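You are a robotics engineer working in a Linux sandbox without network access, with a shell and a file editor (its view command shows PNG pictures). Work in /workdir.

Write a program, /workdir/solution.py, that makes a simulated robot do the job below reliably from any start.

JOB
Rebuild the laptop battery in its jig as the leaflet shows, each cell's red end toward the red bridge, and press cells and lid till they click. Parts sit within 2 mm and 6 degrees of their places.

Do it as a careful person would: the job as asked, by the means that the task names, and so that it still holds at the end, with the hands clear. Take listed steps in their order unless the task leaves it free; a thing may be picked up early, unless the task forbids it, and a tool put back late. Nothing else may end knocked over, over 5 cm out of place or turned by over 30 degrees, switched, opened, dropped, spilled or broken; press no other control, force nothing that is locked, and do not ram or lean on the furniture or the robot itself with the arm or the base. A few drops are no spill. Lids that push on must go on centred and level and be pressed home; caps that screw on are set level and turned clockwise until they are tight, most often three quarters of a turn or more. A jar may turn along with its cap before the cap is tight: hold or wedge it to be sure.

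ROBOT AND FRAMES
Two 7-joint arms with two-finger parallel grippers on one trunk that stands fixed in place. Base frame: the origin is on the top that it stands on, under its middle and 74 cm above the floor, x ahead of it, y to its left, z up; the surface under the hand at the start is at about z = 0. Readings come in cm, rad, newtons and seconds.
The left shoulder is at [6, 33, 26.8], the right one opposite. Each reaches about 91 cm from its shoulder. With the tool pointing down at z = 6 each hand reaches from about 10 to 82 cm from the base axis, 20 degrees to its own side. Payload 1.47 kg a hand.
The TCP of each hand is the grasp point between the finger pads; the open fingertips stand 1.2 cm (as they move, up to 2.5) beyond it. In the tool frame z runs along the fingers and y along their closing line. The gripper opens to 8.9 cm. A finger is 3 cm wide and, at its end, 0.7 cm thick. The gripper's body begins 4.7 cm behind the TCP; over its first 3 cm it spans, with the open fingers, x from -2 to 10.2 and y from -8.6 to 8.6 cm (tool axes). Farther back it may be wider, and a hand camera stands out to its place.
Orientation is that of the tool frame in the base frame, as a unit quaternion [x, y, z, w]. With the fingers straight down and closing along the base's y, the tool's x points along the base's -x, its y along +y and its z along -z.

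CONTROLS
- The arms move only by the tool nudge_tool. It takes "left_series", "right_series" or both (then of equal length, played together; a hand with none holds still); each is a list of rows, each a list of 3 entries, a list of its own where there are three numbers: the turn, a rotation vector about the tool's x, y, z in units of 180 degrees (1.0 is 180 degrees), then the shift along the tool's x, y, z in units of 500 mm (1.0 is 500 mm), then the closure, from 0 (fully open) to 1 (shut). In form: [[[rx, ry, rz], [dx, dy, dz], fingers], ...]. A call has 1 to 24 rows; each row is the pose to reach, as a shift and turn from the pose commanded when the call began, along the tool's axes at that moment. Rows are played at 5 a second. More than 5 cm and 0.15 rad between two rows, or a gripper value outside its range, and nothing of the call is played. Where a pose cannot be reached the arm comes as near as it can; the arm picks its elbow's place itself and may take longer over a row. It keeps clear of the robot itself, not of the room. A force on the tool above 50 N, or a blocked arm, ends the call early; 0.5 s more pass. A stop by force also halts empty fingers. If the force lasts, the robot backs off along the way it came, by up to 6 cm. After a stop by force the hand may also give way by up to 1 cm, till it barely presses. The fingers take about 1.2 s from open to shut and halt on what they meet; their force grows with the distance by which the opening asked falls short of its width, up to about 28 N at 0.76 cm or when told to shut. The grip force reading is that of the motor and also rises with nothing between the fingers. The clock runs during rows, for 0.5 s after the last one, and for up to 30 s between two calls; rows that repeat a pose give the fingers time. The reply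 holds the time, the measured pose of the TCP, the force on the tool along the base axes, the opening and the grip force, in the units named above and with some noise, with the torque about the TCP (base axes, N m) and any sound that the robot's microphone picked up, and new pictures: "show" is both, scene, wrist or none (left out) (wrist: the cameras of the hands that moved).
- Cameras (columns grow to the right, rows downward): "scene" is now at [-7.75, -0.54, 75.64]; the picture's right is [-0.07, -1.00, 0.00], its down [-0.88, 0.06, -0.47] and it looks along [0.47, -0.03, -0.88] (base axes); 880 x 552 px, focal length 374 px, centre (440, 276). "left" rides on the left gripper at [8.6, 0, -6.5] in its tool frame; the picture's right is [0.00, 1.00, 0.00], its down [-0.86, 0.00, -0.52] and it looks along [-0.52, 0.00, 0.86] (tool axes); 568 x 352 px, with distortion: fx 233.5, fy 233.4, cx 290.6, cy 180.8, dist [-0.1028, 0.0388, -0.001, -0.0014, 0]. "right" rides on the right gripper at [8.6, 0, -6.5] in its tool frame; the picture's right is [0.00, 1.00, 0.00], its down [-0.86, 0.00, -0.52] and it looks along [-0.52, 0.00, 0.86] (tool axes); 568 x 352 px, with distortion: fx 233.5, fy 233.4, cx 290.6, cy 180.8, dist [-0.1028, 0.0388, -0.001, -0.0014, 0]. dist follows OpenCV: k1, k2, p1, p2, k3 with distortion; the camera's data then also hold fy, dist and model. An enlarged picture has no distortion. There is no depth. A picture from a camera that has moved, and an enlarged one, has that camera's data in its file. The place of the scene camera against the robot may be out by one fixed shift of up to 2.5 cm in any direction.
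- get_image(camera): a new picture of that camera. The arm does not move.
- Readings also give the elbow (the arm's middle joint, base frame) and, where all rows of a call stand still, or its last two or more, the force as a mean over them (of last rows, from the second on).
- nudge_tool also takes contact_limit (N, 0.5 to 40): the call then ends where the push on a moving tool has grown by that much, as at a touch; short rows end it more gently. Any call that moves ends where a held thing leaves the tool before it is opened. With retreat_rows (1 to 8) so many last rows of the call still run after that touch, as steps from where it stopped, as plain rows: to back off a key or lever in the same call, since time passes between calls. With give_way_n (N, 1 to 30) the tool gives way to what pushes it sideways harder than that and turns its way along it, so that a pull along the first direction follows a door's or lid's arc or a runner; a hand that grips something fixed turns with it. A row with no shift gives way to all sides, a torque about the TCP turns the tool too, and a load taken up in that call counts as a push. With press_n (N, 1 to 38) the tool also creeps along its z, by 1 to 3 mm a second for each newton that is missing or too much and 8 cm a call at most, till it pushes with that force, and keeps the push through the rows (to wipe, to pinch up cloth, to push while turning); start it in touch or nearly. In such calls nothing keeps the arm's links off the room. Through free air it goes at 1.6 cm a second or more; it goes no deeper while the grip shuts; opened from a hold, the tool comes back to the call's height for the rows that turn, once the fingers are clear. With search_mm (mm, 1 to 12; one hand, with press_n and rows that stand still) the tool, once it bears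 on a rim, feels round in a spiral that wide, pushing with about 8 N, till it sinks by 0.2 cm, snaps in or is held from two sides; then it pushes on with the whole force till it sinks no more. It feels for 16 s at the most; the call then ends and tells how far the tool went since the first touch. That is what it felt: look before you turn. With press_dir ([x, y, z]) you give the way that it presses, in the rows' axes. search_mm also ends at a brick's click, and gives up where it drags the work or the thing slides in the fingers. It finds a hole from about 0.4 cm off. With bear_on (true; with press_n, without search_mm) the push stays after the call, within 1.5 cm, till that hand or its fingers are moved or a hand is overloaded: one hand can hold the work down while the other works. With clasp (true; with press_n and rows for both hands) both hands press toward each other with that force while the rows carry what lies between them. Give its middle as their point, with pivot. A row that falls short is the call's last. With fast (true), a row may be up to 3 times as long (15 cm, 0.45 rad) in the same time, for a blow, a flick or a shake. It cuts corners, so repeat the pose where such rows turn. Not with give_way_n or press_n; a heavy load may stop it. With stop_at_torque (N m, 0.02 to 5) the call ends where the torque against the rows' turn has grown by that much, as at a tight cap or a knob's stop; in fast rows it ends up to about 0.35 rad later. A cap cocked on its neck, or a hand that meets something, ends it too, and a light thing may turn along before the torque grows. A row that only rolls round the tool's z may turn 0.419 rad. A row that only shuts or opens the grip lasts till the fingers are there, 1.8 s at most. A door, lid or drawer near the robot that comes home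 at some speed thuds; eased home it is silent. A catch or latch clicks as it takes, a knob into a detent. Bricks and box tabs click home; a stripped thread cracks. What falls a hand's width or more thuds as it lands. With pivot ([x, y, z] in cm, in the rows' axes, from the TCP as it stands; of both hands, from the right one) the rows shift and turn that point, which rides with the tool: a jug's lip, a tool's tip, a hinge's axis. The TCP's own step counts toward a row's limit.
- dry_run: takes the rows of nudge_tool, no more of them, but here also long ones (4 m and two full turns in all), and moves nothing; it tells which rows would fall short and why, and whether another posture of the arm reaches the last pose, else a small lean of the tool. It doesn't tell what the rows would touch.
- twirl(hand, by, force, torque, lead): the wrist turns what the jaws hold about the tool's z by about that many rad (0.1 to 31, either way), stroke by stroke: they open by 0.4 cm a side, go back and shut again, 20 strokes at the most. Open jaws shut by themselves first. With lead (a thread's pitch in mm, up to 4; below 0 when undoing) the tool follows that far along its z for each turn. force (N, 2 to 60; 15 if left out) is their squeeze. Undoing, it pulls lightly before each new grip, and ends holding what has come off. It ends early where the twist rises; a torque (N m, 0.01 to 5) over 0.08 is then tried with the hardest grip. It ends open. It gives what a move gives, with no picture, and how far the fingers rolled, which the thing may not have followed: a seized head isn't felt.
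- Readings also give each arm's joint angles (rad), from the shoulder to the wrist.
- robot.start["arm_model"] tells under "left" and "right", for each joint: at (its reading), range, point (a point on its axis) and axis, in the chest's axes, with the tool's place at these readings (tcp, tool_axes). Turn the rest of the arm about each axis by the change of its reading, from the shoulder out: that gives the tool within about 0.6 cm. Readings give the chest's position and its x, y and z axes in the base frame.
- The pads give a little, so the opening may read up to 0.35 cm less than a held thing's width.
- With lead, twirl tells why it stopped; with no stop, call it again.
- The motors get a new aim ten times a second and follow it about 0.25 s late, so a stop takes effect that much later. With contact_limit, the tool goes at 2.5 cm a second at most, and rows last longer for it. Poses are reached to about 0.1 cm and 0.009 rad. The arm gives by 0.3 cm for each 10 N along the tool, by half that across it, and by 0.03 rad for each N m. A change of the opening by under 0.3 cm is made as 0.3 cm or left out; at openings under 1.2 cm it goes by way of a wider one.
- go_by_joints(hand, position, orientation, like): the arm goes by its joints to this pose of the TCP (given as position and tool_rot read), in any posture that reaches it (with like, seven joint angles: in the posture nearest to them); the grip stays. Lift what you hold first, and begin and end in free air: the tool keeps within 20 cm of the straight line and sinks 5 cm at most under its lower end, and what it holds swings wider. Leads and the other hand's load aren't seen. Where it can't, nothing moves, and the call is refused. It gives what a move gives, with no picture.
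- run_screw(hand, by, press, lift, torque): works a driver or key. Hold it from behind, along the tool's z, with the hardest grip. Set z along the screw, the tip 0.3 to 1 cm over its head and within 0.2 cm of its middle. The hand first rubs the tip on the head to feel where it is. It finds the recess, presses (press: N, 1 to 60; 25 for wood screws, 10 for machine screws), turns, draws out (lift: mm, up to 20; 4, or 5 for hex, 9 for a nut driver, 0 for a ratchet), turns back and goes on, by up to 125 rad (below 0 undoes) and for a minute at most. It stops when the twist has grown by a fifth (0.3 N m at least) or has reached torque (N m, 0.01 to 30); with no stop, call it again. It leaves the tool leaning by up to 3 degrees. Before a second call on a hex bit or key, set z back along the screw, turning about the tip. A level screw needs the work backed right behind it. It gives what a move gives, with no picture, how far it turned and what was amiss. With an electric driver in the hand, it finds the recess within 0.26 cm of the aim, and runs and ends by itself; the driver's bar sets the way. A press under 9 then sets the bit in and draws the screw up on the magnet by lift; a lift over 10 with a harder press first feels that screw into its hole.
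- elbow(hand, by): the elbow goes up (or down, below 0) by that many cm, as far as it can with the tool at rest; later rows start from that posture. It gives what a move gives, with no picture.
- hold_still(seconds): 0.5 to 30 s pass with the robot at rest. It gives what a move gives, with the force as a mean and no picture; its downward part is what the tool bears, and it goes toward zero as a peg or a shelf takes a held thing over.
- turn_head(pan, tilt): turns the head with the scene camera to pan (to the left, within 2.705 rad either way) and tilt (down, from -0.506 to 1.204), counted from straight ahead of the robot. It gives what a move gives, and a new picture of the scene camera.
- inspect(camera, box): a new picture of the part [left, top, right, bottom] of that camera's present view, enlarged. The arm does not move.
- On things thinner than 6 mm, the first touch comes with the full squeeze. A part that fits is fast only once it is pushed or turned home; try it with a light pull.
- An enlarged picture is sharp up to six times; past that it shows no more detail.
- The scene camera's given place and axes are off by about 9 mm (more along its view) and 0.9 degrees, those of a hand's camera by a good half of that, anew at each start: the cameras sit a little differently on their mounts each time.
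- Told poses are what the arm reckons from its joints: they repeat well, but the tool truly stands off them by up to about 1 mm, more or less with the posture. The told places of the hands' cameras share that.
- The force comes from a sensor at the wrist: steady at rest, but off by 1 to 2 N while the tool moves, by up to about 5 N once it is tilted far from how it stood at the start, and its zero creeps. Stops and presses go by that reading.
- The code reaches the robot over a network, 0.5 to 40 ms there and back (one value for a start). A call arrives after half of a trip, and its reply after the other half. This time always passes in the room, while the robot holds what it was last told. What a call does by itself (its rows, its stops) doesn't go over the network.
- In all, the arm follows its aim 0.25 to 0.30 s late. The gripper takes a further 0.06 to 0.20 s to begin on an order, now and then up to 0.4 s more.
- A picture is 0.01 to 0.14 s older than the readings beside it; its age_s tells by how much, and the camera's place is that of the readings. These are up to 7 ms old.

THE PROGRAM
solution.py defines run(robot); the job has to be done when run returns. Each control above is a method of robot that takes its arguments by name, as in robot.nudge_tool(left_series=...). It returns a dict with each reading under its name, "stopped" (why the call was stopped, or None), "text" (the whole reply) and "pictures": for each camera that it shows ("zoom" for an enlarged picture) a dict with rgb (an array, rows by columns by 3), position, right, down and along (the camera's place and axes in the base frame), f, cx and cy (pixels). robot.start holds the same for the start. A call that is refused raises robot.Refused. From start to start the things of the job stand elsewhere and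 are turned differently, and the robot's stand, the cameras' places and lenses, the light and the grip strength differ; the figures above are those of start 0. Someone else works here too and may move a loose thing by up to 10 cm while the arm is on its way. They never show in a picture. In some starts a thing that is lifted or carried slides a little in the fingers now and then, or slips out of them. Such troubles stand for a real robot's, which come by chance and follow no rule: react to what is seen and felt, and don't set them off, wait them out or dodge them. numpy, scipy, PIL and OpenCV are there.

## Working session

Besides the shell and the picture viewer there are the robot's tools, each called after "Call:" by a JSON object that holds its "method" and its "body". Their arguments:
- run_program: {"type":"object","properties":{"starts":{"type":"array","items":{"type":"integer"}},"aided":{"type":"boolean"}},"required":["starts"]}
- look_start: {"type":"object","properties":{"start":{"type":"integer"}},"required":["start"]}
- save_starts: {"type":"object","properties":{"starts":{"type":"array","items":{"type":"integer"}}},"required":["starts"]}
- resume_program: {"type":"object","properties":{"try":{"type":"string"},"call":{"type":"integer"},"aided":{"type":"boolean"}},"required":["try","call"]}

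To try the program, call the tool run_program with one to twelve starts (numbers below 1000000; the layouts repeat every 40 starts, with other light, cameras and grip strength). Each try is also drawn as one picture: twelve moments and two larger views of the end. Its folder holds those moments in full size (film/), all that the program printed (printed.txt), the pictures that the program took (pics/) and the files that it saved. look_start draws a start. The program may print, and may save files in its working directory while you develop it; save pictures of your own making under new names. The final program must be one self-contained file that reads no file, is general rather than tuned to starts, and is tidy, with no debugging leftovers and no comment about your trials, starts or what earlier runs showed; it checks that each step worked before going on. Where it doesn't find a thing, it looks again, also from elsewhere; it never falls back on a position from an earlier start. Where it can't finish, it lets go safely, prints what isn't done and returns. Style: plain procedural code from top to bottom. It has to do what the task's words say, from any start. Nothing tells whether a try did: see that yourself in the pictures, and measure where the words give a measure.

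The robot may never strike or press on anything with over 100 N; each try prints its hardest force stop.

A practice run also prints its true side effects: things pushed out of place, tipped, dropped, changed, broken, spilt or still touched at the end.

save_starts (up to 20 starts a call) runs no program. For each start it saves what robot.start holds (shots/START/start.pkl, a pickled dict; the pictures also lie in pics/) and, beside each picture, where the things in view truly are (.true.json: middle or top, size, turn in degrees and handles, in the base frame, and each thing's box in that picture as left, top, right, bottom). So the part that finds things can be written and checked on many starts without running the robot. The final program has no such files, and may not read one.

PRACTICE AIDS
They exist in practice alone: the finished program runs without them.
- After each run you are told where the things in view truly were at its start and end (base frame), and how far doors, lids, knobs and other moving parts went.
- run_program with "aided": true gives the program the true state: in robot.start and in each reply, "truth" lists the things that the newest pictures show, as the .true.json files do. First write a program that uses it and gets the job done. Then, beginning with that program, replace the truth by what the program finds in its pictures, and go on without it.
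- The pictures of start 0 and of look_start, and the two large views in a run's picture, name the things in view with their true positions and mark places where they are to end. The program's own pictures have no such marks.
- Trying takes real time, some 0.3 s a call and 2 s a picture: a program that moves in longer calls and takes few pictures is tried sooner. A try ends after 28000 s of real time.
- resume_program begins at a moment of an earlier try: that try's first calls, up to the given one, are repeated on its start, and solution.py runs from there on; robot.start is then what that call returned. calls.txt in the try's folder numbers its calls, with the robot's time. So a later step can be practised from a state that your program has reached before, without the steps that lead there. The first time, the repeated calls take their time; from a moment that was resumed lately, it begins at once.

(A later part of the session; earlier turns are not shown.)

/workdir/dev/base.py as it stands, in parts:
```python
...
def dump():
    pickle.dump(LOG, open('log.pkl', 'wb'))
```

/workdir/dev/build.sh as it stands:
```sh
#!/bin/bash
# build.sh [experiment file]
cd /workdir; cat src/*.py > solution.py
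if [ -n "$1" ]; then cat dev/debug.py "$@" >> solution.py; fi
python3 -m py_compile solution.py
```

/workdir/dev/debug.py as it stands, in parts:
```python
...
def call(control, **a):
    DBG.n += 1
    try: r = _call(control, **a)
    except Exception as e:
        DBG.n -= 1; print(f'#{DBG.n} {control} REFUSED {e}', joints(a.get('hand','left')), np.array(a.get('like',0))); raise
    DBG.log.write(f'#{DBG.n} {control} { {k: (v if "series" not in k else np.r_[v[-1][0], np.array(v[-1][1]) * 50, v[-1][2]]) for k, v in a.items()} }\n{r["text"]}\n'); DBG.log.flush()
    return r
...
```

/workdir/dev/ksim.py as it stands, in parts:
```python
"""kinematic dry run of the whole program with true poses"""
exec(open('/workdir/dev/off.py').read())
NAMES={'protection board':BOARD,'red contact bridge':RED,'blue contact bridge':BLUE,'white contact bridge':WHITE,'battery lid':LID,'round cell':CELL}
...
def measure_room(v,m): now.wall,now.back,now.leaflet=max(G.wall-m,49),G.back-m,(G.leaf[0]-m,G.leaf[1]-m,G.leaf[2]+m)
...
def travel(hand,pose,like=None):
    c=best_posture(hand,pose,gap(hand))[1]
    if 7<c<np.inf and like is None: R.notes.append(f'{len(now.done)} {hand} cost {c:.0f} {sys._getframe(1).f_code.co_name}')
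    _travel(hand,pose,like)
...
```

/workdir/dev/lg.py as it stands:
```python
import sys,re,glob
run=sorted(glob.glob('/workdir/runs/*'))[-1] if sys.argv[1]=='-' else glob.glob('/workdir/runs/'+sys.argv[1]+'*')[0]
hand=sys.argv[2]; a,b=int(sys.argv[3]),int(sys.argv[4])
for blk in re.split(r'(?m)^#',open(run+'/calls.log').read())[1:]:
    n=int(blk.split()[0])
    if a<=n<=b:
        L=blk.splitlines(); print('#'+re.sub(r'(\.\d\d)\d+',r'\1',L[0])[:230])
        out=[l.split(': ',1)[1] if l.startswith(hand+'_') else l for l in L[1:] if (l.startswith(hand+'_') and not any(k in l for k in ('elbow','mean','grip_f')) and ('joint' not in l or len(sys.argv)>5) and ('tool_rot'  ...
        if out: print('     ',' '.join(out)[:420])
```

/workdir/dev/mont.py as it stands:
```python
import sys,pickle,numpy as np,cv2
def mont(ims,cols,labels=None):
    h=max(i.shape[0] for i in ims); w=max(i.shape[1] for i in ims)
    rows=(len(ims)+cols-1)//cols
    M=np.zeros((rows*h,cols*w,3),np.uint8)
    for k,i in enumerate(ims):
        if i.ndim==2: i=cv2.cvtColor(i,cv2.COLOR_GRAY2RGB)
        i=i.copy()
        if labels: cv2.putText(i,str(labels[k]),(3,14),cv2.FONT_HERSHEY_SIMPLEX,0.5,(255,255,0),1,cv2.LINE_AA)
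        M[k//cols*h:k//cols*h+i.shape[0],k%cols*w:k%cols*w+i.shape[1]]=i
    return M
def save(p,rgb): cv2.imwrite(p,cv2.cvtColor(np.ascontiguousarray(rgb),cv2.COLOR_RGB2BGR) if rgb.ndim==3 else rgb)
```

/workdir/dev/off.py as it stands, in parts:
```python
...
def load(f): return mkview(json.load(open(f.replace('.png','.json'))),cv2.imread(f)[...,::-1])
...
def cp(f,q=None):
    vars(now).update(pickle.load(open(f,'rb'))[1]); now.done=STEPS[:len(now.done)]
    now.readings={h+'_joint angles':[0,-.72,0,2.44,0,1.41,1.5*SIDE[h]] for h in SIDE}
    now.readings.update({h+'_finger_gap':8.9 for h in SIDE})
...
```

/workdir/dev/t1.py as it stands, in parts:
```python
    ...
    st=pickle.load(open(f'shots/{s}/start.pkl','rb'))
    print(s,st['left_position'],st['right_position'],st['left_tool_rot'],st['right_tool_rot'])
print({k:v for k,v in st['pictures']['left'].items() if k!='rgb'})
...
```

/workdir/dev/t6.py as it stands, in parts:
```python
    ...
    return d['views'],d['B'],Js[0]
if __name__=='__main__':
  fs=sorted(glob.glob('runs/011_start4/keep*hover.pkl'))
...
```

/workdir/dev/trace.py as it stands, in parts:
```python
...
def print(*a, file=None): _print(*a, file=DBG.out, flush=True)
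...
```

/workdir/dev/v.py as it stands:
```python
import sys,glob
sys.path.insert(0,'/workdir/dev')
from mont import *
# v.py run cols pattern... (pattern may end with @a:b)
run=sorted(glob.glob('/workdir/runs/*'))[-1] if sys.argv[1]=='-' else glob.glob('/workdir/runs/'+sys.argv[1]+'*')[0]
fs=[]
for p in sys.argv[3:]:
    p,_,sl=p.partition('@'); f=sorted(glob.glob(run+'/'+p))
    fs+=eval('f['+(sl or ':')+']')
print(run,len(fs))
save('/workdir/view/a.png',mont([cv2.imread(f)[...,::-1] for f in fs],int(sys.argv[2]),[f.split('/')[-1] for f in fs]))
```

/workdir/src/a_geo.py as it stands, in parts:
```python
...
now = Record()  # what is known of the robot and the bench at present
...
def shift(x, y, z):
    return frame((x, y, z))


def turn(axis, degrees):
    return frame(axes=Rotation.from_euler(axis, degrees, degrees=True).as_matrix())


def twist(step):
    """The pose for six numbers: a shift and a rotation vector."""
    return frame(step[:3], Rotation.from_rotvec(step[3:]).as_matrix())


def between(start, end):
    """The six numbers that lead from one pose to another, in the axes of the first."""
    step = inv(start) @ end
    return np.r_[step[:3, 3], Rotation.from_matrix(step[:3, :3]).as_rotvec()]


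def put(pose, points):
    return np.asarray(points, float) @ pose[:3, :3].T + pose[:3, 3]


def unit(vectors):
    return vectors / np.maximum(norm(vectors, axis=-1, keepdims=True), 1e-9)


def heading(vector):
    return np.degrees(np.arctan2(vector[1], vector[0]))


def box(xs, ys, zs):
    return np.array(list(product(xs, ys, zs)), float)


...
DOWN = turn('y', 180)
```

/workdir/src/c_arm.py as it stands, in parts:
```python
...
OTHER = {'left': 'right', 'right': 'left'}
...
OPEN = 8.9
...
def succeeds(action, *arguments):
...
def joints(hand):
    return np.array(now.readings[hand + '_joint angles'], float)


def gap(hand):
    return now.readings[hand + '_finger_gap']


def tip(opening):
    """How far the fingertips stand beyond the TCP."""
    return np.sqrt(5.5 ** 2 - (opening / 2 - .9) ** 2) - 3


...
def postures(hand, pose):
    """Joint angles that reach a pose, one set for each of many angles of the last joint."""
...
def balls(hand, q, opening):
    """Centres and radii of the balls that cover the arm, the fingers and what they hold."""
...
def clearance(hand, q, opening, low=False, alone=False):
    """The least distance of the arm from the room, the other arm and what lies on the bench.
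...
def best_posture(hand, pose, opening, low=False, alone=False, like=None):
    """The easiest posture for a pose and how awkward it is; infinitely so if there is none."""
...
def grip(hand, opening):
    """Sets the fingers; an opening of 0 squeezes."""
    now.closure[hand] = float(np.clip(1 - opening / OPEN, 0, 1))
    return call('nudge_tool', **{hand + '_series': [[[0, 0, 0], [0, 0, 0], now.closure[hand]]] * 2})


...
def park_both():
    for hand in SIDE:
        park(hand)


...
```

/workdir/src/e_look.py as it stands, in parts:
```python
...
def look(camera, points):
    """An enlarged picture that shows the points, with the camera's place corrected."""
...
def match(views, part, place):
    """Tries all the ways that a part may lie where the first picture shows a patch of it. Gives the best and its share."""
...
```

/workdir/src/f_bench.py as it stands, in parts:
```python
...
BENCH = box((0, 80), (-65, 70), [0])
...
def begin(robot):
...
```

```bash
cd /workdir; python dev/lg.py 021_start61 right 386 412 | cut -c1-200; python dev/lg.py 021_start68 right 455 467 | cut -c1-200; cat > dev/t33.py <<'E'
exec(open('/workdir/dev/off.py').read())
import re
def replies(run):
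    out={};k=None
    for l in open(f'/workdir/runs/{run}/calls.log'):
        m=re.match(r'#(\d+) (\w+)',l)
        if m: k=int(m.group(1)); out[k]={'ctl':m.group(2),'line':l}; continue
        m=re.match(r'([a-z_ ]+): (\[.*\]|[-\d.]+)$',l.strip())
        if m:
            try: out[k][m.group(1)]=np.array(eval(m.group(2)))
            except: pass
        elif 'stopped' in l: out[k]['stop']=l.strip()
    return out
if __name__=='__main__':
  for run,ns in (('021_start61',range(391,412)),('021_start68',range(456,467))):
    R=replies(run); cp(sorted(glob.glob(f'/workdir/runs/{run}/cp_0_*'))[0])
    for n in ns:
        r=R[n]
        if 'right_position' not in r: continue
        now.readings.update(r); q=joints('right'); C,rad=balls('right',q,gap('right')); C=C[0]
        d=norm(C[:,:2]-(6,33),axis=1)-rad; i=np.argsort(d)[:2]
        O,orad=balls('left',joints('left'),8.9); dd=norm(C[:,None]-O[0],axis=2)-rad[:,None]-orad; a,b=np.unravel_index(dd.argmin(),dd.shape)
        F,M=r['right_contact_force'],r['right_moment']
        print(n,r['ctl'][:5],'clr',clearance('right',[q],gap('right'),True).round(1),'axis',i,d[i].round(1),C[i[0]].round(1),'arm',a,b,dd.min().round(1),C[a].round(1),'F',F,'M',M,'stop' in r)
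E
python dev/t33.py
```

```text
#386 inspect {'camera': 'right', 'box': [223, 143, 354, 224]}
#387 nudge_tool {'right_series': array([0.   , 0.   , 0.   , 0.   , 0.   , 0.   , 0.71])}
      [19.82, 25.87, 15.75] [0.1, 0.2, -0.5] [-0.05, 0.01, 0.0] 2.48
#388 go_by_joints {'hand': 'right', 'position': [37.39, 9.26, 24.35], 'like': [0.80, 0.20, 0.19, 1.73, -0.17, 1.23, 2.03], 'orientation': [0.88, -0.46, 0.06, 0.02]}
      [37.44, 9.21, 24.45] [0.3, 0.0, -0.3] [-0.03, 0.03, 0.0] 2.53
#389 go_by_joints {'hand': 'right', 'position': [35.14, 9.80, 15.52], 'like': [0.44, 0.49, 0.77, 1.72, -0.58, 1.34, 0.73], 'orientation': [0.93, 0.32, 0.01, 0.16]}
      [35.11, 9.79, 15.51] [0.1, -0.2, -0.8] [-0.02, 0.02, 0.01] 2.53
#390 go_by_joints {'hand': 'right', 'position': [17.58, 26.06, 10.22], 'like': [0.63, 0.96, 1.10, 1.47, -0.83, 1.29, 0.73], 'orientation': [0.85, 0.51, -0.02, 0.01]}
      [17.54, 26.11, 10.19] [-0.1, -0.3, -0.7] [0.03, 0.0, 0.01] 2.53
#391 inspect {'camera': 'right', 'box': [185, 92, 404, 227]}
#392 nudge_tool {'right_series': array([-0.   , -0.   ,  0.   ,  0.00, -0.00,  3.01,  0.71]), 'contact_limit': 5}
      [17.46, 25.91, 7.19] [0.0, -0.2, -0.6] [0.01, 0.01, 0.02] 2.48
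#393 nudge_tool {'right_series': array([-0.   , -0.   , -0.   , -0.   , -0.   ,  3.5  ,  0.71]), 'contact_limit': 3}
      [17.4, 25.77, 5.42] [0.2, 0.0, -0.6] [-0.01, 0.03, 0.01] 2.48
#394 nudge_tool {'right_series': array([ 0.00, -0.00,  0.00,  0.02 ,  0.04, -4.81,  0.71])}
      [17.63, 26.03, 10.11] [0.0, -0.2, -0.7] [0.0, 0.03, 0.01] 2.48
#395 nudge_tool {'right_series': array([0.   , 0.   , 0.   , 0.   , 0.   , 0.   , 0.14])}
      [17.98, 25.44, 9.43] [3.5, -14.0, -6.2] [0.54, -0.26, 0.78] 7.31
#396 go_by_joints {'hand': 'right', 'position': [20.19, 26.51, 9.54], 'like': [0.94, 0.67, 0.38, 1.55, 0.03, 0.97, 1.72], 'orientation': [0.96, -0.24, -0.13, 0.00]}
      [20.19, 26.47, 9.49] [0.4, 0.0, -0.3] [-0.01, 0.08, 0.01] 7.64
#397 inspect {'camera': 'right', 'box': [222, 139, 365, 228]}
#398 nudge_tool {'right_series': array([ 0.   ,  0.   , -0.00,  0.01,  0.01 ,  3.03,  0.14]), 'contact_limit': 5}
      [19.42, 26.73, 6.61] [0.1, 0.1, -0.3] [-0.01, 0.03, 0.02] 7.64
#399 nudge_tool {'right_series': array([ 0.   , -0.   , -0.   ,  0.   ,  0.   ,  3.5  ,  0.14]), 'contact_limit': 3}
      [18.65, 26.89, 3.84] [0.2, 0.5, -0.5] [0.05, 0.05, 0.02] 7.64 stopped in row 18 (right hand): the force on the tool changed by as much as was asked; the commanded pose now lies on the row's line
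#400 nudge_tool {'right_series': array([ 0.   ,  0.   , -0.   ,  0.   ,  0.   , -0.36,  0.14])}
      [18.77, 26.86, 4.16] [0.2, -0.2, -0.4] [0.01, 0.05, 0.01] 7.64
#401 nudge_tool {'right_series': array([-0.   , -0.   ,  0.00, -0.01, -0.01, -5.55,  0.14])}
      [20.16, 26.52, 9.52] [0.1, 0.1, -0.1] [-0.03, 0.03, 0.02] 7.64
#402 nudge_tool {'right_series': array([0.   , 0.   , 0.   , 0.   , 0.   , 0.   , 0.71])}
      [20.16, 26.52, 9.49] [0.1, 0.2, -0.4] [-0.03, 0.04, 0.03] 2.48
#403 go_by_joints {'hand': 'right', 'position': [37.56, 10.56, 19.45], 'like': [0.66, 0.29, 0.26, 1.77, 0.03, 1.11, 1.72], 'orientation': [0.91, -0.39, -0.05, 0.00]}
      [37.62, 10.57, 19.55] [0.1, -0.2, -0.1] [0.01, 0.02, 0.01] 2.48
#404 go_by_joints {'hand': 'right', 'position': [35.48, 13.03, 16.66], 'like': [0.49, 0.58, 0.80, 1.58, -0.65, 1.41, 0.70], 'orientation': [0.92, 0.35, 0.02, 0.15]}
      [35.55, 13.02, 16.67] [0.1, 0.1, -0.4] [-0.05, 0.03, 0.01] 2.48
#405 go_by_joints {'hand': 'right', 'position': [19.09, 28.96, 9.94], 'like': [0.70, 1.09, 1.14, 1.27, -0.93, 1.40, 0.70], 'orientation': [0.85, 0.51, -0.02, 0.01]}
      [19.21, 28.93, 9.98] [0.0, 0.1, -0.4] [-0.02, 0.01, 0.0] 2.48
#406 inspect {'camera': 'right', 'box': [194, 139, 388, 259]}
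#407 nudge_tool {'right_series': array([-0.   , -0.   ,  0.   ,  0.00, -0.00,  2.98,  0.71]), 'contact_limit': 5}
      [18.98, 28.77, 6.98] [0.0, 0.2, -0.5] [-0.05, 0.01, 0.01] 2.48
#408 nudge_tool {'right_series': array([-0.   , -0.   , -0.   , -0.   , -0.   ,  3.5  ,  0.71]), 'contact_limit': 3}
      [18.9, 28.69, 5.29] [0.1, -0.1, -0.2] [-0.01, 0.02, 0.01] 2.48
#409 nudge_tool {'right_series': array([-0.   , -0.00, -0.00,  0.03,  0.04, -4.67 ,  0.71])}
      [19.05, 28.97, 9.92] [0.4, -0.5, -0.7] [0.06, 0.07, 0.0] 2.48
#410 nudge_tool {'right_series': array([0.   , 0.   , 0.   , 0.   , 0.   , 0.   , 0.14])}
      [19.96, 28.68, 9.51] [8.0, -3.3, -4.7] [0.02, 0.13, -0.08] 7.41
#411 go_by_joints {'hand': 'right', 'position': [18.71, 27.29, 9.71], 'like': [0.79, 0.74, 0.63, 1.53, -0.17, 0.98, 1.87], 'orientation': [0.96, -0.24, -0.13, 0.00]}
      [18.94, 28.39, 9.55] [1.0, 0.7, 0.0] [-0.05, 0.12, -0.06] 7.59 stops so far: 1 stopped (right hand): the arm was blocked (hand on the robot's body); the commanded pose is now the measured one
#412 nudge_tool {'right_series': array([-0.   ,  0.   , -0.   , -0.14, -0.03, -1.44,  0.14])}
      [19.03, 28.39, 10.94] [0.2, 0.0, -0.4] [-0.02, 0.04, 0.0] 7.64 stops so far: 1
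#455 inspect {'camera': 'right', 'box': [197, 109, 395, 231]}
#456 nudge_tool {'right_series': array([0.   , 0.   , 0.   , 0.   , 0.   , 0.   , 0.14])}
      [17.85, 20.77, 13.02] [-0.4, 0.0, 0.7] [-0.02, -0.08, -0.01] 7.6
#457 go_by_joints {'hand': 'right', 'position': [16.09, 26.70, 8.59], 'like': [0.67, 0.84, 0.85, 1.56, -0.39, 1.01, 1.63], 'orientation': [0.99, -0.03, -0.13, -0.00]}
      [16.1, 26.75, 8.59] [-0.6, 0.1, 0.4] [0.0, -0.12, 0.0] 7.6
#458 inspect {'camera': 'right', 'box': [219, 141, 353, 225]}
#459 nudge_tool {'right_series': array([-0.   ,  0.   ,  0.00,  0.00, -0.02,  3.03,  0.14]), 'contact_limit': 5}
      [15.76, 26.76, 7.36] [-0.2, -0.3, 1.0] [0.04, -0.08, -0.01] 7.6
#460 nudge_tool {'right_series': array([-0.   , -0.00, -0.   ,  0.00,  0.00,  5.26,  0.14]), 'contact_limit': 3}
      [15.76, 26.77, 7.37] [-0.1, -0.3, 1.0] [0.04, -0.07, -0.01] 7.6
#461 nudge_tool {'right_series': array([ 0.   , -0.00, -0.   ,  0.01,  0.03, -1.26,  0.14])}
      [16.1, 26.63, 8.64] [-0.3, -0.4, 0.6] [0.06, -0.07, -0.01] 7.6
#462 nudge_tool {'right_series': array([0.   , 0.   , 0.   , 0.   , 0.   , 0.   , 0.71])}
      [16.17, 26.7, 8.61] [-0.7, -0.2, 0.4] [0.04, -0.13, -0.01] 2.52
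#463 go_by_joints {'hand': 'right', 'position': [16.28, 26.70, 9.27], 'like': [0.69, 0.81, 0.82, 1.55, -0.36, 1.02, 0.04], 'orientation': [0.72, 0.67, -0.08, -0.09]}
      [16.28, 26.77, 9.23] [-0.1, -0.3, 0.7] [0.05, -0.05, -0.01] 2.52
#464 inspect {'camera': 'right', 'box': [183, 115, 385, 240]}
#465 nudge_tool {'right_series': array([ 0.   ,  0.   , -0.   , -0.01,  0.00,  2.93,  0.71]), 'contact_limit': 5}
      [15.52, 26.81, 6.43] [-0.1, -0.1, 0.3] [0.02, -0.03, 0.0] 2.52
#466 nudge_tool {'right_series': array([0.   , 0.   , 0.   , 0.   , 0.   , 3.5  , 0.71]), 'contact_limit': 3}
      [15.14, 26.82, 4.93] [-0.1, -0.4, 0.5] [0.06, -0.05, -0.01] 2.52
#467 nudge_tool {'right_series': array([ 0.00, -0.   , -0.   ,  0.00,  0.00, -4.49,  0.71])}
      [16.3, 26.67, 9.31] [-0.4, -0.5, 0.6] [0.07, -0.09, -0.02] 2.52
392 nudge clr [1.7] axis [19 24] [7.3 7.9] [15.6 27.5 15.7] arm 19 0 2.7 [15.6 27.5 15.7] F [ 0.  -0.2 -0.6] M [0.01 0.01 0.02] False
393 nudge clr [1.4] axis [19 24] [7.5 8.1] [15.7 27.4 13.9] arm 14 2 2.4 [14.4 18.4 30.7] F [ 0.2  0.  -0.6] M [-0.01  0.03  0.01] False
394 nudge clr [1.6] axis [19 24] [7.6 8.2] [15.9 27.6 18.5] arm 19 0 2.6 [15.9 27.6 18.5] F [ 0.  -0.2 -0.7] M [0.   0.03 0.01] False
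395 nudge clr [1.6] axis [24 19] [6.4 8.1] [13.  28.2 12.9] arm 19 0 3.2 [16.2 27.  17.9] F [  3.5 -14.   -6.2] M [ 0.54 -0.26  0.78] False
396 go_by clr [6.1] axis [14 20] [13.8 14.1] [18.7 19.8 35.1] arm 14 2 7.1 [18.7 19.8 35.1] F [ 0.4  0.  -0.3] M [-0.01  0.08  0.01] False
398 nudge clr [4.2] axis [14 20] [13.2 13.3] [18.  20.  32.2] arm 14 2 5.2 [18.  20.  32.2] F [ 0.1  0.1 -0.3] M [-0.01  0.03  0.02] False
399 nudge clr [2.6] axis [20 14] [12.5 12.6] [19.7 24.3 12.2] arm 14 2 3.6 [17.1 20.1 29.4] F [ 0.2  0.5 -0.5] M [0.05 0.05 0.02] True
400 nudge clr [2.8] axis [14 20] [12.7 12.7] [17.4 20.1 29.7] arm 14 2 3.8 [17.4 20.1 29.7] F [ 0.2 -0.2 -0.4] M [0.01 0.05 0.01] False
401 nudge clr [6.2] axis [14 20] [13.8 14.1] [18.7 19.8 35.2] arm 14 2 7.2 [18.7 19.8 35.2] F [ 0.1  0.1 -0.1] M [-0.03  0.03  0.02] False
402 nudge clr [6.1] axis [14 27] [13.8 14. ] [18.8 19.8 35.1] arm 14 2 7.1 [18.8 19.8 35.1] F [ 0.1  0.2 -0.4] M [-0.03  0.04  0.03] False
403 go_by clr [10.] axis [14 13] [31.1 32.5] [30.8  7.5 45. ] arm 14 21 13.9 [30.8  7.5 45. ] F [ 0.1 -0.2 -0.1] M [0.01 0.02 0.01] False
404 go_by clr [6.6] axis [14 16] [23.  23.6] [24.9 13.  41. ] arm 16 21 7.6 [31.2 20.7 43.5] F [ 0.1  0.1 -0.4] M [-0.05  0.03  0.01] False
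405 go_by clr [1.9] axis [19 24] [7.9 8.4] [17.4 30.5 18.4] arm 19 0 2.9 [17.4 30.5 18.4] F [ 0.   0.1 -0.4] M [-0.02  0.01  0.  ] False
407 nudge clr [1.7] axis [19 24] [7.9 8.4] [17.3 30.3 15.4] arm 14 2 2.7 [15.6 21.5 32.2] F [ 0.   0.2 -0.5] M [-0.05  0.01  0.01] False
408 nudge clr [1.] axis [19 24] [7.8 8.3] [17.1 30.3 13.8] arm 14 2 2.0 [15.6 21.4 30.6] F [ 0.1 -0.1 -0.2] M [-0.01  0.02  0.01] False
409 nudge clr [1.8] axis [19 24] [7.8 8.3] [17.2 30.6 18.4] arm 19 0 2.8 [17.2 30.6 18.4] F [ 0.4 -0.5 -0.7] M [0.06 0.07 0.  ] False
410 nudge clr [2.2] axis [24 19] [6.9 8.8] [15.  31.6 13. ] arm 24 0 3.7 [15.  31.6 13. ] F [ 8.  -3.3 -4.7] M [ 0.02  0.13 -0.08] False
411 go_by clr [1.8] axis [24 19] [6.6 8.4] [14.8 32.4 13.2] arm 24 0 3.2 [14.8 32.4 13.2] F [1.  0.7 0. ] M [-0.05  0.12 -0.06] True
456 nudge clr [2.2] axis [27 23] [15.  15.5] [14.5 19.  12.8] arm 20 2 6.7 [17.2 17.1 21. ] F [-0.4  0.   0.7] M [-0.02 -0.08 -0.01] False
457 go_by clr [3.6] axis [28 24] [9.2 9.2] [16.3 30.6  8.4] arm 19 0 4.6 [18.5 28.8 16.8] F [-0.6  0.1  0.4] M [ 0.   -0.12  0.  ] False
459 nudge clr [3.3] axis [28 24] [8.9 8.9] [16.  30.5  7.1] arm 14 2 4.3 [16.  18.6 32.6] F [-0.2 -0.3  1. ] M [ 0.04 -0.08 -0.01] False
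460 nudge clr [3.3] axis [28 24] [8.9 8.9] [16.  30.5  7.1] arm 14 2 4.3 [16.  18.6 32.6] F [-0.1 -0.3  1. ] M [ 0.04 -0.07 -0.01] False
461 nudge clr [3.6] axis [28 24] [9.2 9.2] [16.3 30.5  8.4] arm 19 0 4.6 [18.4 28.7 16.9] F [-0.3 -0.4  0.6] M [ 0.06 -0.07 -0.01] False
462 nudge clr [3.6] axis [24 19] [9.5 9.5] [17.2 29.9 12. ] arm 19 0 4.6 [18.5 28.8 16.8] F [-0.7 -0.2  0.4] M [ 0.04 -0.13 -0.01] False
463 go_by clr [2.4] axis [24 19] [7.9 8.3] [14.  26.9 13.4] arm 19 0 3.4 [16.2 26.7 18. ] F [-0.1 -0.3  0.7] M [ 0.05 -0.05 -0.01] False
465 nudge clr [2.2] axis [24 19] [7.3 7.6] [13.3 27.  10.6] arm 19 0 3.2 [15.5 26.7 15.2] F [-0.1 -0.1  0.3] M [ 0.02 -0.03  0.  ] False
466 nudge clr [2.1] axis [24 19] [7.  7.4] [13.  26.9  9.1] arm 14 2 3.1 [15.6 18.6 30.1] F [-0.1 -0.4  0.5] M [ 0.06 -0.05 -0.01] False
```

```bash
cd /workdir; ls runs/021_start61/pics | sed -n '1,5p'; ls runs/021_start61/pics | wc -l; ls runs/021_start61/film; python dev/v.py 021_start61 3 'fit_0397_close*' 'fit_0406_close*'; ls runs/021_start64 | grep -E '05(07|16|31)'
```

```text
000_left.json
000_left.png
000_right.json
000_right.png
000_scene.json
262
00_0s.png
01_34s.png
02_65s.png
03_106s.png
04_151s.png
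05_192s.png
06_267s.png
07_335s.png
08_466s.png
09_643s.png
10_716s.png
11_816s.png
/workdir/runs/021_start61 6
fit_0507_match_0.jpg
fit_0507_match_1.jpg
fit_0516_match_0.jpg
fit_0516_match_1.jpg
fit_0531_match_0.jpg
fit_0531_match_1.jpg
keep_0507_match.pkl
keep_0516_match.pkl
keep_0531_match.pkl
```

```bash
cd /workdir; awk '/^#459 /,/^#461 /' runs/021_start68/calls.log | cut -c1-400 | grep -vE '^left_|^chest|^head' ; awk '/^#408 /,/^#409 /' runs/021_start61/calls.log | cut -c1-400 | grep -vE '^left_|^chest|^head'; cat runs/02*/calls.log runs/01[6-9]*/calls.log | grep -vE '^(#|left_|right_|chest|head|clock|picture|heard|stops so)' | sed -E 's/-?[0-9]+(\.[0-9]+)?/N/g' | cut -c1-200 | sort | uniq -c | sort -rn | head -30
```

```text
#459 nudge_tool {'right_series': array([-0.   ,  0.   ,  0.001,  0.009, -0.021,  3.039,  0.146]), 'contact_limit': 5}
clock: 709.0
right_position: [15.76, 26.76, 7.36]
right_tool_rot: [0.991, -0.038, -0.129, -0.009]
right_contact_force: [-0.2, -0.3, 1.0]
right_moment: [0.04, -0.08, -0.01]
right_finger_gap: 7.6
right_grip_force: 0.1
right_joint angles: [0.721, 0.833, 0.794, 1.578, -0.363, 0.977, 1.621]
right_elbow: [21.69, -14.29, 43.81]
right hand out of reach, approached as far as the arm can: row 2 (row 2: the arm would meet the robot's body; short by 1.8 cm and 0.0 rad)
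right joints allow a turn about the tool's z of: [1.222, 0.0]
#460 nudge_tool {'right_series': array([-0.   , -0.001, -0.   ,  0.002,  0.005,  5.262,  0.146]), 'contact_limit': 3}
clock: 710.0
right_position: [15.76, 26.77, 7.37]
right_tool_rot: [0.991, -0.037, -0.129, -0.009]
right_contact_force: [-0.1, -0.3, 1.0]
right_moment: [0.04, -0.07, -0.01]
right_finger_gap: 7.6
right_grip_force: 0.1
right_joint angles: [0.721, 0.833, 0.794, 1.578, -0.363, 0.977, 1.621]
right_elbow: [21.69, -14.29, 43.81]
right hand out of reach, approached as far as the arm can: row 2 (row 2: the arm would meet the robot's body; short by 0.4 cm and 0.0 rad)
right joints allow a turn about the tool's z of: [1.222, 0.0]
#461 nudge_tool {'right_series': array([ 0.   , -0.001, -0.   ,  0.013,  0.031, -1.268,  0.146])}
#408 nudge_tool {'right_series': array([-0.   , -0.   , -0.   , -0.   , -0.   ,  3.5  ,  0.719]), 'contact_limit': 3}
clock: 628.7
right_position: [18.9, 28.69, 5.29]
right_tool_rot: [0.855, 0.518, -0.028, 0.017]
right_contact_force: [0.1, -0.1, -0.2]
right_moment: [-0.01, 0.02, 0.01]
right_finger_gap: 2.48
right_grip_force: 0.0
right_joint angles: [0.724, 1.101, 1.033, 1.335, -0.904, 1.276, 0.712]
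right_elbow: [23.49, -11.5, 37.69]
right hand out of reach, approached as far as the arm can: row 11 (row 11: the arm would meet the robot's body; short by 0.4 cm and 0.0 rad)
right joints allow a turn about the tool's z of: [2.793, -1.047]
#409 nudge_tool {'right_series': array([-0.   , -0.001, -0.001,  0.033,  0.047, -4.67 ,  0.719])}
   6597 N times; it has an f, cx and cy of its own
   5213 left joints allow a turn about the tool's z of: [N, N]
   5207 right joints allow a turn about the tool's z of: [N, N]
    548 stopped in row N (left hand): the force on the tool changed by as much as was asked; the commanded pose now lies on the row's line, as far along as the tool got
    510 stopped in row N (right hand): the force on the tool changed by as much as was asked; the commanded pose now lies on the row's line, as far along as the tool got
      8 stopped in row N (left hand): the held thing left the tool; the commanded pose is now the measured one
      8 stopped (left hand): the held thing left the tool; the commanded pose is now the measured one
      8 right hand out of reach, approached as far as the arm can: row N (row N: the arm would meet the robot's body; short by N cm and N rad)
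      5 stopped in row N (right hand): the held thing left the tool; the commanded pose is now the measured one
      5 stopped (right hand): the held thing left the tool; the commanded pose is now the measured one
      4 left hand out of reach, approached as far as the arm can: row N (row N: the arm would meet the robot's body; short by N cm and N rad)
      3 stopped in row N (right hand): the force on the tool passed its limit at N N (the readings are from after the stop); the commanded pose is now the measured one
      2 the left forearm leant on something, up to N N
      2 stopped in row N (left hand): the force on the tool passed its limit at N N (the readings are from after the stop); the commanded pose is now the measured one
      1 stopped (right hand): the arm was blocked (hand on the robot's body); the commanded pose is now the measured one
```

```bash
cd /workdir; python - <<'E'
import json,numpy as np
for s in range(40):
    T=json.load(open(f'shots/{s}/pics/000_scene.true.json'))['things']
    out=[]
    for t in T:
        if t['name']=='round cell':
            c=np.array(t['centre']); a=np.hypot(c[0]-6,c[1]-33); b=np.hypot(*c[:2])
            if a<15 or b<17: out.append(f"({c[0]:.1f},{c[1]:.1f},{c[2]:.1f}) yaw {t['yaw']:.0f} dL {a:.1f} dC {b:.1f}")
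    if out: print(s,sum(t['name']=='round cell' for t in T),out)
E
```

```text
4 6 ['(13.6,24.3,0.9) yaw -57 dL 11.6 dC 27.8']
5 6 ['(14.2,23.5,0.9) yaw -60 dL 12.5 dC 27.5']
7 6 ['(17.2,23.1,0.9) yaw -62 dL 14.9 dC 28.8']
9 6 ['(18.6,25.2,1.5) yaw 77 dL 14.8 dC 31.3']
12 6 ['(17.3,23.5,0.9) yaw -26 dL 14.8 dC 29.2']
14 6 ['(17.5,33.7,0.9) yaw 53 dL 11.5 dC 38.0']
19 6 ['(7.9,21.3,0.9) yaw -68 dL 11.9 dC 22.7']
21 6 ['(8.6,12.7,0.9) yaw -57 dL 20.5 dC 15.3', '(18.1,26.9,1.7) yaw 63 dL 13.6 dC 32.4']
22 6 ['(15.6,27.1,0.9) yaw 40 dL 11.3 dC 31.3']
24 6 ['(16.0,23.5,0.9) yaw 84 dL 13.8 dC 28.4']
27 6 ['(12.5,25.8,0.9) yaw 88 dL 9.7 dC 28.7']
28 6 ['(14.1,26.9,0.9) yaw -94 dL 10.1 dC 30.4']
32 6 ['(19.7,29.0,1.5) yaw 17 dL 14.3 dC 35.1']
35 6 ['(19.8,31.3,1.5) yaw -14 dL 13.9 dC 37.0']
39 6 ['(13.0,24.2,0.9) yaw -75 dL 11.2 dC 27.5']
```

```bash
cd /workdir; grep -l 'leant' runs/*/calls.log; for f in $(grep -l 'leant' runs/0{1[5-9],2?}*/calls.log); do echo $f; grep -B19 'leant' $f | grep -E '^#|leant|left_position|left_joint|left_elbow|right_position|right_joint' | cut -c1-260; done; grep -c 'out of reach' runs/0{1[6-9],2?}*/calls.log | grep -v ':0'
```

```text
runs/021_start69/calls.log
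runs/021_start69/calls.log
#223 nudge_tool {'left_series': array([-0.   ,  0.   , -0.   , -0.   ,  0.   , -8.   ,  0.326])}
left_position: [30.02, 4.83, 26.18]
left_joint angles: [0.817, -0.737, 0.005, 2.758, 0.199, 0.621, -0.361]
left_elbow: [-4.8, 44.49, 52.0]
right_position: [34.26, -2.28, 18.52]
right_joint angles: [0.01, 0.382, 0.202, 2.285, 1.243, 1.655, 2.049]
the left forearm leant on something, up to 25 N
#224 go_by_joints {'hand': 'left', 'position': [35.19310553873387, 17.272474248659385, 38.20641643741606], 'like': [0.45798651362713794, -0.6928809994767119, -0.01990116773655083, 2.2726506113164753, 0.08460146788430029, 1.311700706697139, -0.940499999999986],
left_position: [35.2, 17.29, 38.25]
left_joint angles: [0.457, -0.693, -0.019, 2.272, 0.084, 1.311, -0.939]
left_elbow: [-7.11, 39.59, 52.69]
right_position: [34.26, -2.27, 18.53]
right_joint angles: [0.01, 0.382, 0.202, 2.285, 1.243, 1.653, 2.049]
the left forearm leant on something, up to 25 N
runs/017_start13/calls.log:1
runs/017_start22/calls.log:1
runs/019_start54/calls.log:3
runs/021_start61/calls.log:2
runs/021_start68/calls.log:5
```

```bash
cd /workdir; cat > dev/x6.py <<'E'

def probe(hand, poses, opening):
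    start = now.aimed[hand]; rows = []
    for p in poses:
        st = between(start, p); rows.append([(st[3:] / np.pi).tolist(), (st[:3] / 50).tolist(), float(np.clip(1 - opening / OPEN, 0, 1))])
    return now.robot.dry_run(**{hand + '_series': rows})
def run(robot):
    begin(robot); measure_room(look('scene', BENCH), 3); park_both()
    travel('right', shift(32, 20, 14) @ turn('z', 180) @ DOWN)
    for z in (3, 10):
        r = probe('right', [shift(x, 33, z) @ turn('z', 180) @ turn('y', 30) @ DOWN for x in np.arange(24, 12.1, -.5)], 8.9)
        print({k: v for k, v in r.items() if k not in ('pictures',)})
    r = call('inspect', camera='scene', box=[100, 280, 500, 530])
E
dev/build.sh dev/x6.py
```

```text
(no output)
```

Call:
{"method": "run_program", "body": {"starts": [68]}}

```text
start 68: the program ran to its end; ended at 11 s after 10 calls; force stops 0; side effects: none; picture: runs/022_start68/film.png
truly, at the start (base frame, cm): protection board middle [43.5, -22.7, 1.8], turned -28.0 degrees; blue contact bridge middle [20.0, -22.0, 1.6], turned 0.0 degrees; white contact bridge middle [24.8, -22.0, 1.6], turned 0.0 degrees; white contact bridge middle [29.6, -22.0, 1.6], turned 0.0 degrees; red contact bridge middle [34.4, -22.0, 1.6], turned 0.0 degrees; round cell middle [23.3, 18.5, 1.5], turned 179.0 degrees; round cell middle [14.1, 26.9, 0.9], turned -94.0 degrees; round cell middle [26.5, 25.0, 1.5], turned 106.0 degrees; round cell middle [13.4, 17.9, 0.9], turned 53.0 degrees; round cell middle [44.8, 17.0, 0.9], turned 51.0 degrees; round cell middle [37.8, 32.1, 2.1], turned 61.0 degrees; battery lid middle [30.8, -31.7, 1.5], turned 0.0 degrees; pack parts tray middle [30.8, -27.2, 0.8], turned -90.0 degrees; battery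 leaflet middle [57.3, 1.1, 13.3], turned -89.0 degrees; cell tray middle [28.8, 26.8, 1.0], turned -90.0 degrees; battery shell middle [25.8, -0.2, 2.0], turned -90.0 degrees
truly, at the end (base frame, cm): protection board middle [43.5, -22.7, 1.8], turned -28.0 degrees; blue contact bridge middle [20.0, -22.0, 1.6], turned 0.0 degrees; white contact bridge middle [24.8, -22.0, 1.6], turned 0.0 degrees; white contact bridge middle [29.6, -22.0, 1.6], turned 0.0 degrees; red contact bridge middle [34.4, -22.0, 1.6], turned 0.0 degrees; round cell middle [23.3, 18.5, 1.5], turned 179.0 degrees; round cell middle [14.1, 26.9, 0.9], turned -94.0 degrees; round cell middle [26.5, 25.0, 1.5], turned 106.0 degrees; round cell middle [13.4, 17.9, 0.9], turned 53.0 degrees; round cell middle [44.8, 17.0, 0.9], turned 51.0 degrees; round cell middle [37.8, 32.1, 2.1], turned 61.0 degrees; battery lid middle [30.8, -31.7, 1.5], turned 0.0 degrees; cell tray middle [28.8, 26.8, 1.0], turned -90.0 degrees; battery shell middle [25.8, -0.2, 2.0], turned -90.0 degrees; pack jig middle [25.8, -0.2, 1.0], turned -90.0 degrees; battery leaflet middle [57.3, 1.1, 13.3], turned -89.0 degrees
{'stopped': None, 'text': 'right hand would fall short: row 1, 2, 3, 4, 5, 6, 7, 8, 9, 10, 11, 12, 13, 14, 15, 16, 17, 18, 19, 20, 21, 22, 23, 24 (row 1: the arm would meet the other arm; short by 4.6 cm and 0.122 rad; no clear posture reaches the last pose from here)', 'right hand would fall short': 'row 1, 2, 3, 4, 5, 6, 7, 8, 9, 10, 11, 12, 13, 14, 15, 16, 17, 18, 19, 20, 21, 22, 23, 24 (row 1: the arm would meet the other arm; short by 4.6 cm and 0.122 rad; no clear posture reaches the last pose from here)'}
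{'stopped': None, 'text': 'right hand would fall short: row 1, 2, 3, 4, 5, 6, 7, 8, 9, 10, 11, 12, 13, 14, 15, 16, 17, 18, 19, 20, 21, 22, 23, 24 (row 1: the arm would meet the other arm; short by 2.5 cm and 0.087 rad; no clear posture reaches the last pose from here)', 'right hand would fall short': 'row 1, 2, 3, 4, 5, 6, 7, 8, 9, 10, 11, 12, 13, 14, 15, 16, 17, 18, 19, 20, 21, 22, 23, 24 (row 1: the arm would meet the other arm; short by 2.5 cm and 0.087 rad; no clear posture reaches the last pose from here)'}
```

```bash
cd /workdir; cat > dev/x6.py <<'E'

import re
def probe(hand, poses, opening):
    start = now.aimed[hand]; rows = []
    for p in poses:
        st = between(start, p); rows.append([(st[3:] / np.pi).tolist(), (st[:3] / 50).tolist(), float(np.clip(1 - opening / OPEN, 0, 1))])
    return now.robot.dry_run(**{hand + '_series': rows})['text']
def run(robot):
    begin(robot); measure_room(look('scene', BENCH), 1); park_both()
    rng = np.random.default_rng(1); out = []
    for hand, centre, bearings, count in (('right', (6, 33), (-100, 10), 22), ('right', (0, 0), (-80, 80), 14), ('left', (6, 33), (-110, 40), 14)):
        park_both(); n = 0
        for attempt in range(600):
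            b = np.radians(rng.uniform(*bearings)); d = np.array([np.cos(b), np.sin(b), 0])
            att = turn('z', np.degrees(b) + rng.uniform(-60, 60)) @ turn('y', rng.uniform(0, 50)) @ turn('z', rng.uniform(0, 360)) @ DOWN
            pose = shift(*(np.r_[centre, 10] + d * rng.uniform(15, 19))) @ att
            opening = rng.choice([2.5, 7.6])
            q, c = best_posture(hand, pose, OPEN)
            if c > 12 or clearance(hand, [q], OPEN)[0] < 3.5: continue
            if not succeeds(travel, hand, pose): continue
            grip(hand, opening)
            for k in range(10):
                a = b + rng.normal() * .25; e = np.array([np.cos(a), np.sin(a), 0])
                p0 = shift(0, 0, rng.uniform(-8, 2)) @ now.aimed[hand] @ twist(np.r_[0, 0, 0, rng.normal(size=3) * (.1, .1, .3)])
                poses = [shift(*(-e * .6 * i)) @ p0 for i in range(24)]
                out.append(dict(hand=hand, centre=centre, q=joints(hand), other=joints(OTHER[hand]), opening=opening, poses=poses, text=probe(hand, poses, opening)))
            n += 1
            if n == count: break
    pickle.dump(out, open('probes.pkl', 'wb')); print(len(out)); print(out[0]['text'])
E
dev/build.sh dev/x6.py
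```

```text
(no output)
```

Call:
{"method": "run_program", "body": {"starts": [70]}}

```text
start 70: the program ran to its end; ended at 272 s after 642 calls; force stops 0; side effects: none; picture: runs/023_start70/film.png
truly, at the start (base frame, cm): protection board middle [44.5, -14.1, 2.1], turned -45.0 degrees; blue contact bridge middle [25.8, -15.3, 1.6], turned 1.0 degrees; white contact bridge middle [30.6, -15.2, 1.6], turned 1.0 degrees; white contact bridge middle [35.4, -15.2, 1.6], turned 1.0 degrees; red contact bridge middle [40.2, -15.1, 1.6], turned 1.0 degrees; round cell middle [23.0, 38.9, 1.8], turned -41.0 degrees; round cell middle [37.0, 20.2, 0.9], turned -10.0 degrees; round cell middle [31.0, 37.9, 1.5], turned 122.0 degrees; round cell middle [41.5, 42.7, 1.6], turned 75.0 degrees; round cell middle [50.8, 30.2, 0.9], turned -99.0 degrees; round cell middle [47.1, 22.6, 0.9], turned -102.0 degrees; battery lid middle [36.7, -24.9, 1.5], turned 1.0 degrees; pack parts tray middle [36.6, -20.4, 0.8], turned -89.0 degrees; battery shell middle [30.8, 4.8, 2.0], turned -90.0 degrees; pack jig middle [30.8, 4.8, 1.0], turned -90.0 degrees; battery leaflet middle [62.6, 15.0, 13.3], turned -87.0 degrees
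truly, at the end (base frame, cm): protection board middle [44.5, -14.1, 2.1], turned -45.0 degrees; blue contact bridge middle [25.8, -15.3, 1.6], turned 1.0 degrees; white contact bridge middle [30.6, -15.2, 1.6], turned 1.0 degrees; white contact bridge middle [35.4, -15.2, 1.6], turned 1.0 degrees; red contact bridge middle [40.2, -15.1, 1.6], turned 1.0 degrees; round cell middle [23.0, 38.9, 1.8], turned -41.0 degrees; round cell middle [37.0, 20.2, 0.9], turned -10.0 degrees; round cell middle [31.0, 37.9, 1.5], turned 122.0 degrees; round cell middle [41.5, 42.7, 1.6], turned 75.0 degrees; round cell middle [50.8, 30.2, 0.9], turned -99.0 degrees; round cell middle [47.1, 22.6, 0.9], turned -102.0 degrees; battery lid middle [36.7, -24.9, 1.5], turned 1.0 degrees; cell tray middle [33.8, 31.8, 1.0], turned -90.0 degrees; battery shell middle [30.8, 4.8, 2.0], turned -90.0 degrees; pack jig middle [30.8, 4.8, 1.0], turned -90.0 degrees; battery leaflet middle [62.6, 15.0, 13.3], turned -87.0 degrees
500
right hand would fall short: row 10, 11, 12, 13, 14, 15, 16, 17, 18, 19, 20, 21, 22, 23, 24 (row 10: the arm would meet the robot's body; short by 0.7 cm and 0.0 rad; no clear posture reaches the last pose from here)
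```

```bash
cd /workdir; grep -c leant runs/023_start70/calls.log; cat > dev/t34.py <<'E'
exec(open('/workdir/dev/off.py').read())
import re,collections
P=pickle.load(open('/workdir/runs/023_start70/probes.pkl','rb'))
cp(sorted(glob.glob('/workdir/runs/021_start70/cp_0_*'))[0])
B=[]
for p in P:
    m=re.search(r'\(row (\d+): (.*?); short by ([\d.]+) cm and ([\d.]+) rad(.*)',p['text'])
    if not m: B.append(dict(p,why='none')); continue
    i=int(m.group(1))-1; short=float(m.group(3))
    if i==0: B.append(dict(p,why='first')); continue
    q=p['q']
    for T in p['poses'][:i+1]:
        Q=postures(p['hand'],T)
        if len(Q): q=Q[norm(Q-q,axis=1).argmin()]
    a,b=p['poses'][i-1],p['poses'][i]
    T=b.copy(); T[:3,3]-=unit(b[:3,3]-a[:3,3])*min(short,.6)
    Q=postures(p['hand'],T)
    if len(Q): q=Q[norm(Q-q,axis=1).argmin()]
    B.append(dict(p,why=m.group(2),T=T,qb=q,short=short,rad=float(m.group(4)),tail=m.group(5)))
print(collections.Counter((b['hand'],b['centre'],b['why']) for b in B))
pickle.dump(B,open('/workdir/dev/bound.pkl','wb'))
for key in (('right',(6,33)),('right',(0,0)),('left',(6,33))):
    print(key); rows=[]
    for b in B:
        if (b['hand'],b['centre'])!=key or 'body' not in b['why']: continue
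        C,r=balls(b['hand'],b['qb'],b['opening']); C=C[0]; d=norm(C[:,:2]-b['centre'],axis=1)-r
        d[:15]=99; d[r==0]=99
        if key[1]==(6,33): d[C[:,2]>27]=99
        i=d.argmin(); rows.append((i,b['opening'],d[i],C[i,2],heading(C[i,:2]-b['centre'])))
    rows=np.array(rows)
    for i in np.unique(rows[:,0]):
      for o in (2.5,7.6):
        R=rows[(rows[:,0]==i)&(rows[:,1]==o)]
        if len(R): print('  ball',int(i),o,len(R),'dist',np.percentile(R[:,2],[0,25,50,75,100]).round(1),'z',np.percentile(R[:,3],[0,50,100]).round(0))
E
python dev/t34.py
```

```text
0
Counter({('right', (6, 33), "the arm would meet the robot's body"): 191, ('left', (6, 33), "the arm would meet the robot's body"): 135, ('right', (0, 0), "the arm would meet the robot's body"): 114, ('right', (0, 0), 'none'): 25, ('right', (6, 33), 'the arm would meet the other arm'): 23, ('right', (6, 33), 'first'): 5, ('left', (6, 33), 'joint 2, 4 at its end (1 is at the shoulder)'): 2, ('right', (6, 33), 'the arm is stretched'): 1, ('right', (0, 0), 'the arm would meet the other arm'): 1, ('left', (6, 33), 'joint 4, 7 at its end (1 is at the shoulder)'): 1, ('left', (6, 33), 'first'): 1, ('left', (6, 33), 'none'): 1})
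('right', (6, 33))
  ball 18 7.6 2 dist [8.2 8.2 8.3 8.4 8.4] z [16. 16. 16.]
  ball 19 2.5 8 dist [7.  7.5 7.8 8.6 9. ] z [12. 15. 20.]
  ball 19 7.6 2 dist [7.5 7.6 7.6 7.7 7.8] z [12. 13. 13.]
  ball 20 2.5 5 dist [7.1 7.1 7.6 8.7 9. ] z [11. 13. 18.]
  ball 20 7.6 3 dist [8.7 8.7 8.7 8.9 9. ] z [12. 14. 16.]
  ball 21 2.5 17 dist [ 5.4  5.9  6.   7.4 11.8] z [14. 16. 20.]
  ball 21 7.6 16 dist [5.1 6.  6.2 6.7 7.7] z [10. 14. 19.]
  ball 23 2.5 5 dist [7.2 8.2 8.3 8.5 8.8] z [ 7.  8. 14.]
  ball 23 7.6 32 dist [6.3 6.8 7.1 7.7 8.7] z [ 5. 11. 16.]
  ball 24 2.5 17 dist [6.5 7.4 7.7 7.9 9.1] z [ 6. 11. 16.]
  ball 24 7.6 36 dist [5.5 6.6 7.  7.5 8.5] z [ 4. 12. 17.]
  ball 27 2.5 12 dist [7.5 8.4 8.8 9.  9.2] z [ 1.  6. 11.]
  ball 27 7.6 10 dist [7.7 8.2 8.5 8.8 9. ] z [ 5.  9. 12.]
  ball 28 2.5 4 dist [7.7 8.2 8.6 8.8 8.8] z [ 5.  7. 11.]
  ball 28 7.6 22 dist [6.9 8.  8.2 8.7 9.1] z [ 2.  6. 11.]
('right', (0, 0))
  ball 15 2.5 1 dist [3.2 3.2 3.2 3.2 3.2] z [37. 37. 37.]
  ball 18 7.6 2 dist [2.4 2.4 2.4 2.5 2.5] z [21. 21. 22.]
  ball 19 2.5 1 dist [5.8 5.8 5.8 5.8 5.8] z [13. 13. 13.]
  ball 19 7.6 4 dist [2.1 3.2 3.6 3.8 4.4] z [13. 15. 20.]
  ball 20 7.6 3 dist [2.1 3.  3.8 4.  4.1] z [13. 13. 18.]
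  ball 21 7.6 2 dist [3.3 3.8 4.2 4.7 5.2] z [14. 15. 16.]
  ball 23 2.5 7 dist [3.  4.1 4.8 5.1 5.6] z [ 7.  9. 12.]
  ball 23 7.6 10 dist [1.4 2.9 3.6 4.8 5.3] z [ 6. 10. 15.]
  ball 24 2.5 9 dist [2.  4.5 4.6 5.1 5.8] z [ 7.  9. 15.]
  ball 24 7.6 26 dist [0.6 2.8 3.7 4.3 5.7] z [ 7. 10. 15.]
  ball 27 2.5 10 dist [2.7 3.8 4.  5.2 5.9] z [ 3.  7. 11.]
  ball 27 7.6 4 dist [3.8 4.  4.7 5.6 5.9] z [2. 6. 8.]
  ball 28 2.5 22 dist [2.9 3.9 5.  5.7 6. ] z [ 1.  5. 11.]
  ball 28 7.6 13 dist [ 1.9  3.5  4.1  5.9 13.3] z [ 3.  9. 13.]
('left', (6, 33))
  ball 19 7.6 1 dist [10.4 10.4 10.4 10.4 10.4] z [18. 18. 18.]
  ball 20 2.5 6 dist [10.4 13.9 15.4 15.7 15.7] z [12. 18. 19.]
  ball 20 7.6 1 dist [13.2 13.2 13.2 13.2 13.2] z [11. 11. 11.]
  ball 21 2.5 30 dist [ 5.1  6.1  6.8  8.1 11.8] z [11. 17. 22.]
  ball 21 7.6 6 dist [6.5 6.7 7.  7.3 8.1] z [14. 16. 22.]
  ball 23 2.5 29 dist [ 7.1  7.6  8.2  9.5 12.3] z [ 7. 13. 16.]
  ball 23 7.6 18 dist [ 6.1  7.1  8.3 10.  13.1] z [ 7. 15. 17.]
  ball 24 2.5 7 dist [ 9.1 10.  10.3 11.  11.7] z [ 7. 10. 15.]
  ball 24 7.6 11 dist [ 6.1  7.2  7.9  8.9 10.1] z [ 7. 10. 16.]
  ball 27 2.5 1 dist [8.6 8.6 8.6 8.6 8.6] z [7. 7. 7.]
  ball 27 7.6 6 dist [ 8.5  9.   9.6 10.  10.9] z [3. 6. 9.]
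  ball 28 2.5 3 dist [ 7.9  8.3  8.8 10.3 11.7] z [ 3.  9. 11.]
  ball 28 7.6 16 dist [ 7.3  8.6  8.9  9.1 11.6] z [ 2.  6. 11.]
```

```bash
cd /workdir; cat > dev/t35.py <<'E'
exec(open('/workdir/dev/off.py').read())
B=[b for b in pickle.load(open('/workdir/dev/bound.pkl','rb')) if 'body' in b['why']]
cp(sorted(glob.glob('/workdir/runs/021_start70/cp_0_*'))[0])
def hand_pts(o):
    e=tip(o); P=[]
    for s in (1,-1):
        P+=list(box(np.linspace(-1.5,1.5,5),[s*o/2,s*(o/2+.7)],np.linspace(e-4,e,6)))
        P+=list(box(np.linspace(-1.5,1.5,3),[s*(o/2+2)],[e-5]))+list(box(np.linspace(-1.5,1.5,3),[s*(o/2+4.1)],[-6]))
    P+=list(box(np.linspace(-2,2,3),np.linspace(-5,5,5),[-7,-9]))+list(box([6,10.2],[-2.1,0,2.1],[-5.5,-9]))
    P+=[(3.75*np.cos(a),3.75*np.sin(a),z) for a in np.linspace(0,6.28,16) for z in (-10,-13,-16,-19)]
    return np.array(P)
im=np.full((800,1600,3),255,np.uint8)
for k,(hand,c) in enumerate((('right',(0,0)),('right',(6,33)))):
    for r in range(2,12,2): cv2.circle(im,(400+800*k,400),r*35,(200,200,200))
    for b in B:
        if (b['hand'],b['centre'])!=(hand,c): continue
        H=hand_pts(b['opening']); W=put(b['T'],H); d=norm(W[:,:2]-c,axis=1); d[W[:,2]>(60 if k==0 else 24)]=99; i=d.argmin(); p=W[i]-np.r_[c,0]
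        col=(255,0,0) if H[i,2]>-3.2 and abs(H[i,0])<2 else (0,160,0) if H[i,0]>5 else (0,0,255) if H[i,2]>-6.5 else (0,0,0)
        xy=(int(400+800*k+35*p[0]),int(400-35*p[1])); cv2.circle(im,xy,3,col,-1); cv2.putText(im,f'{p[2]:.0f}',(xy[0]+3,xy[1]),0,.35,col)
cv2.imwrite('/workdir/view/a.png',im[...,::-1])
E
python dev/t35.py
```

```text
(no output)
```

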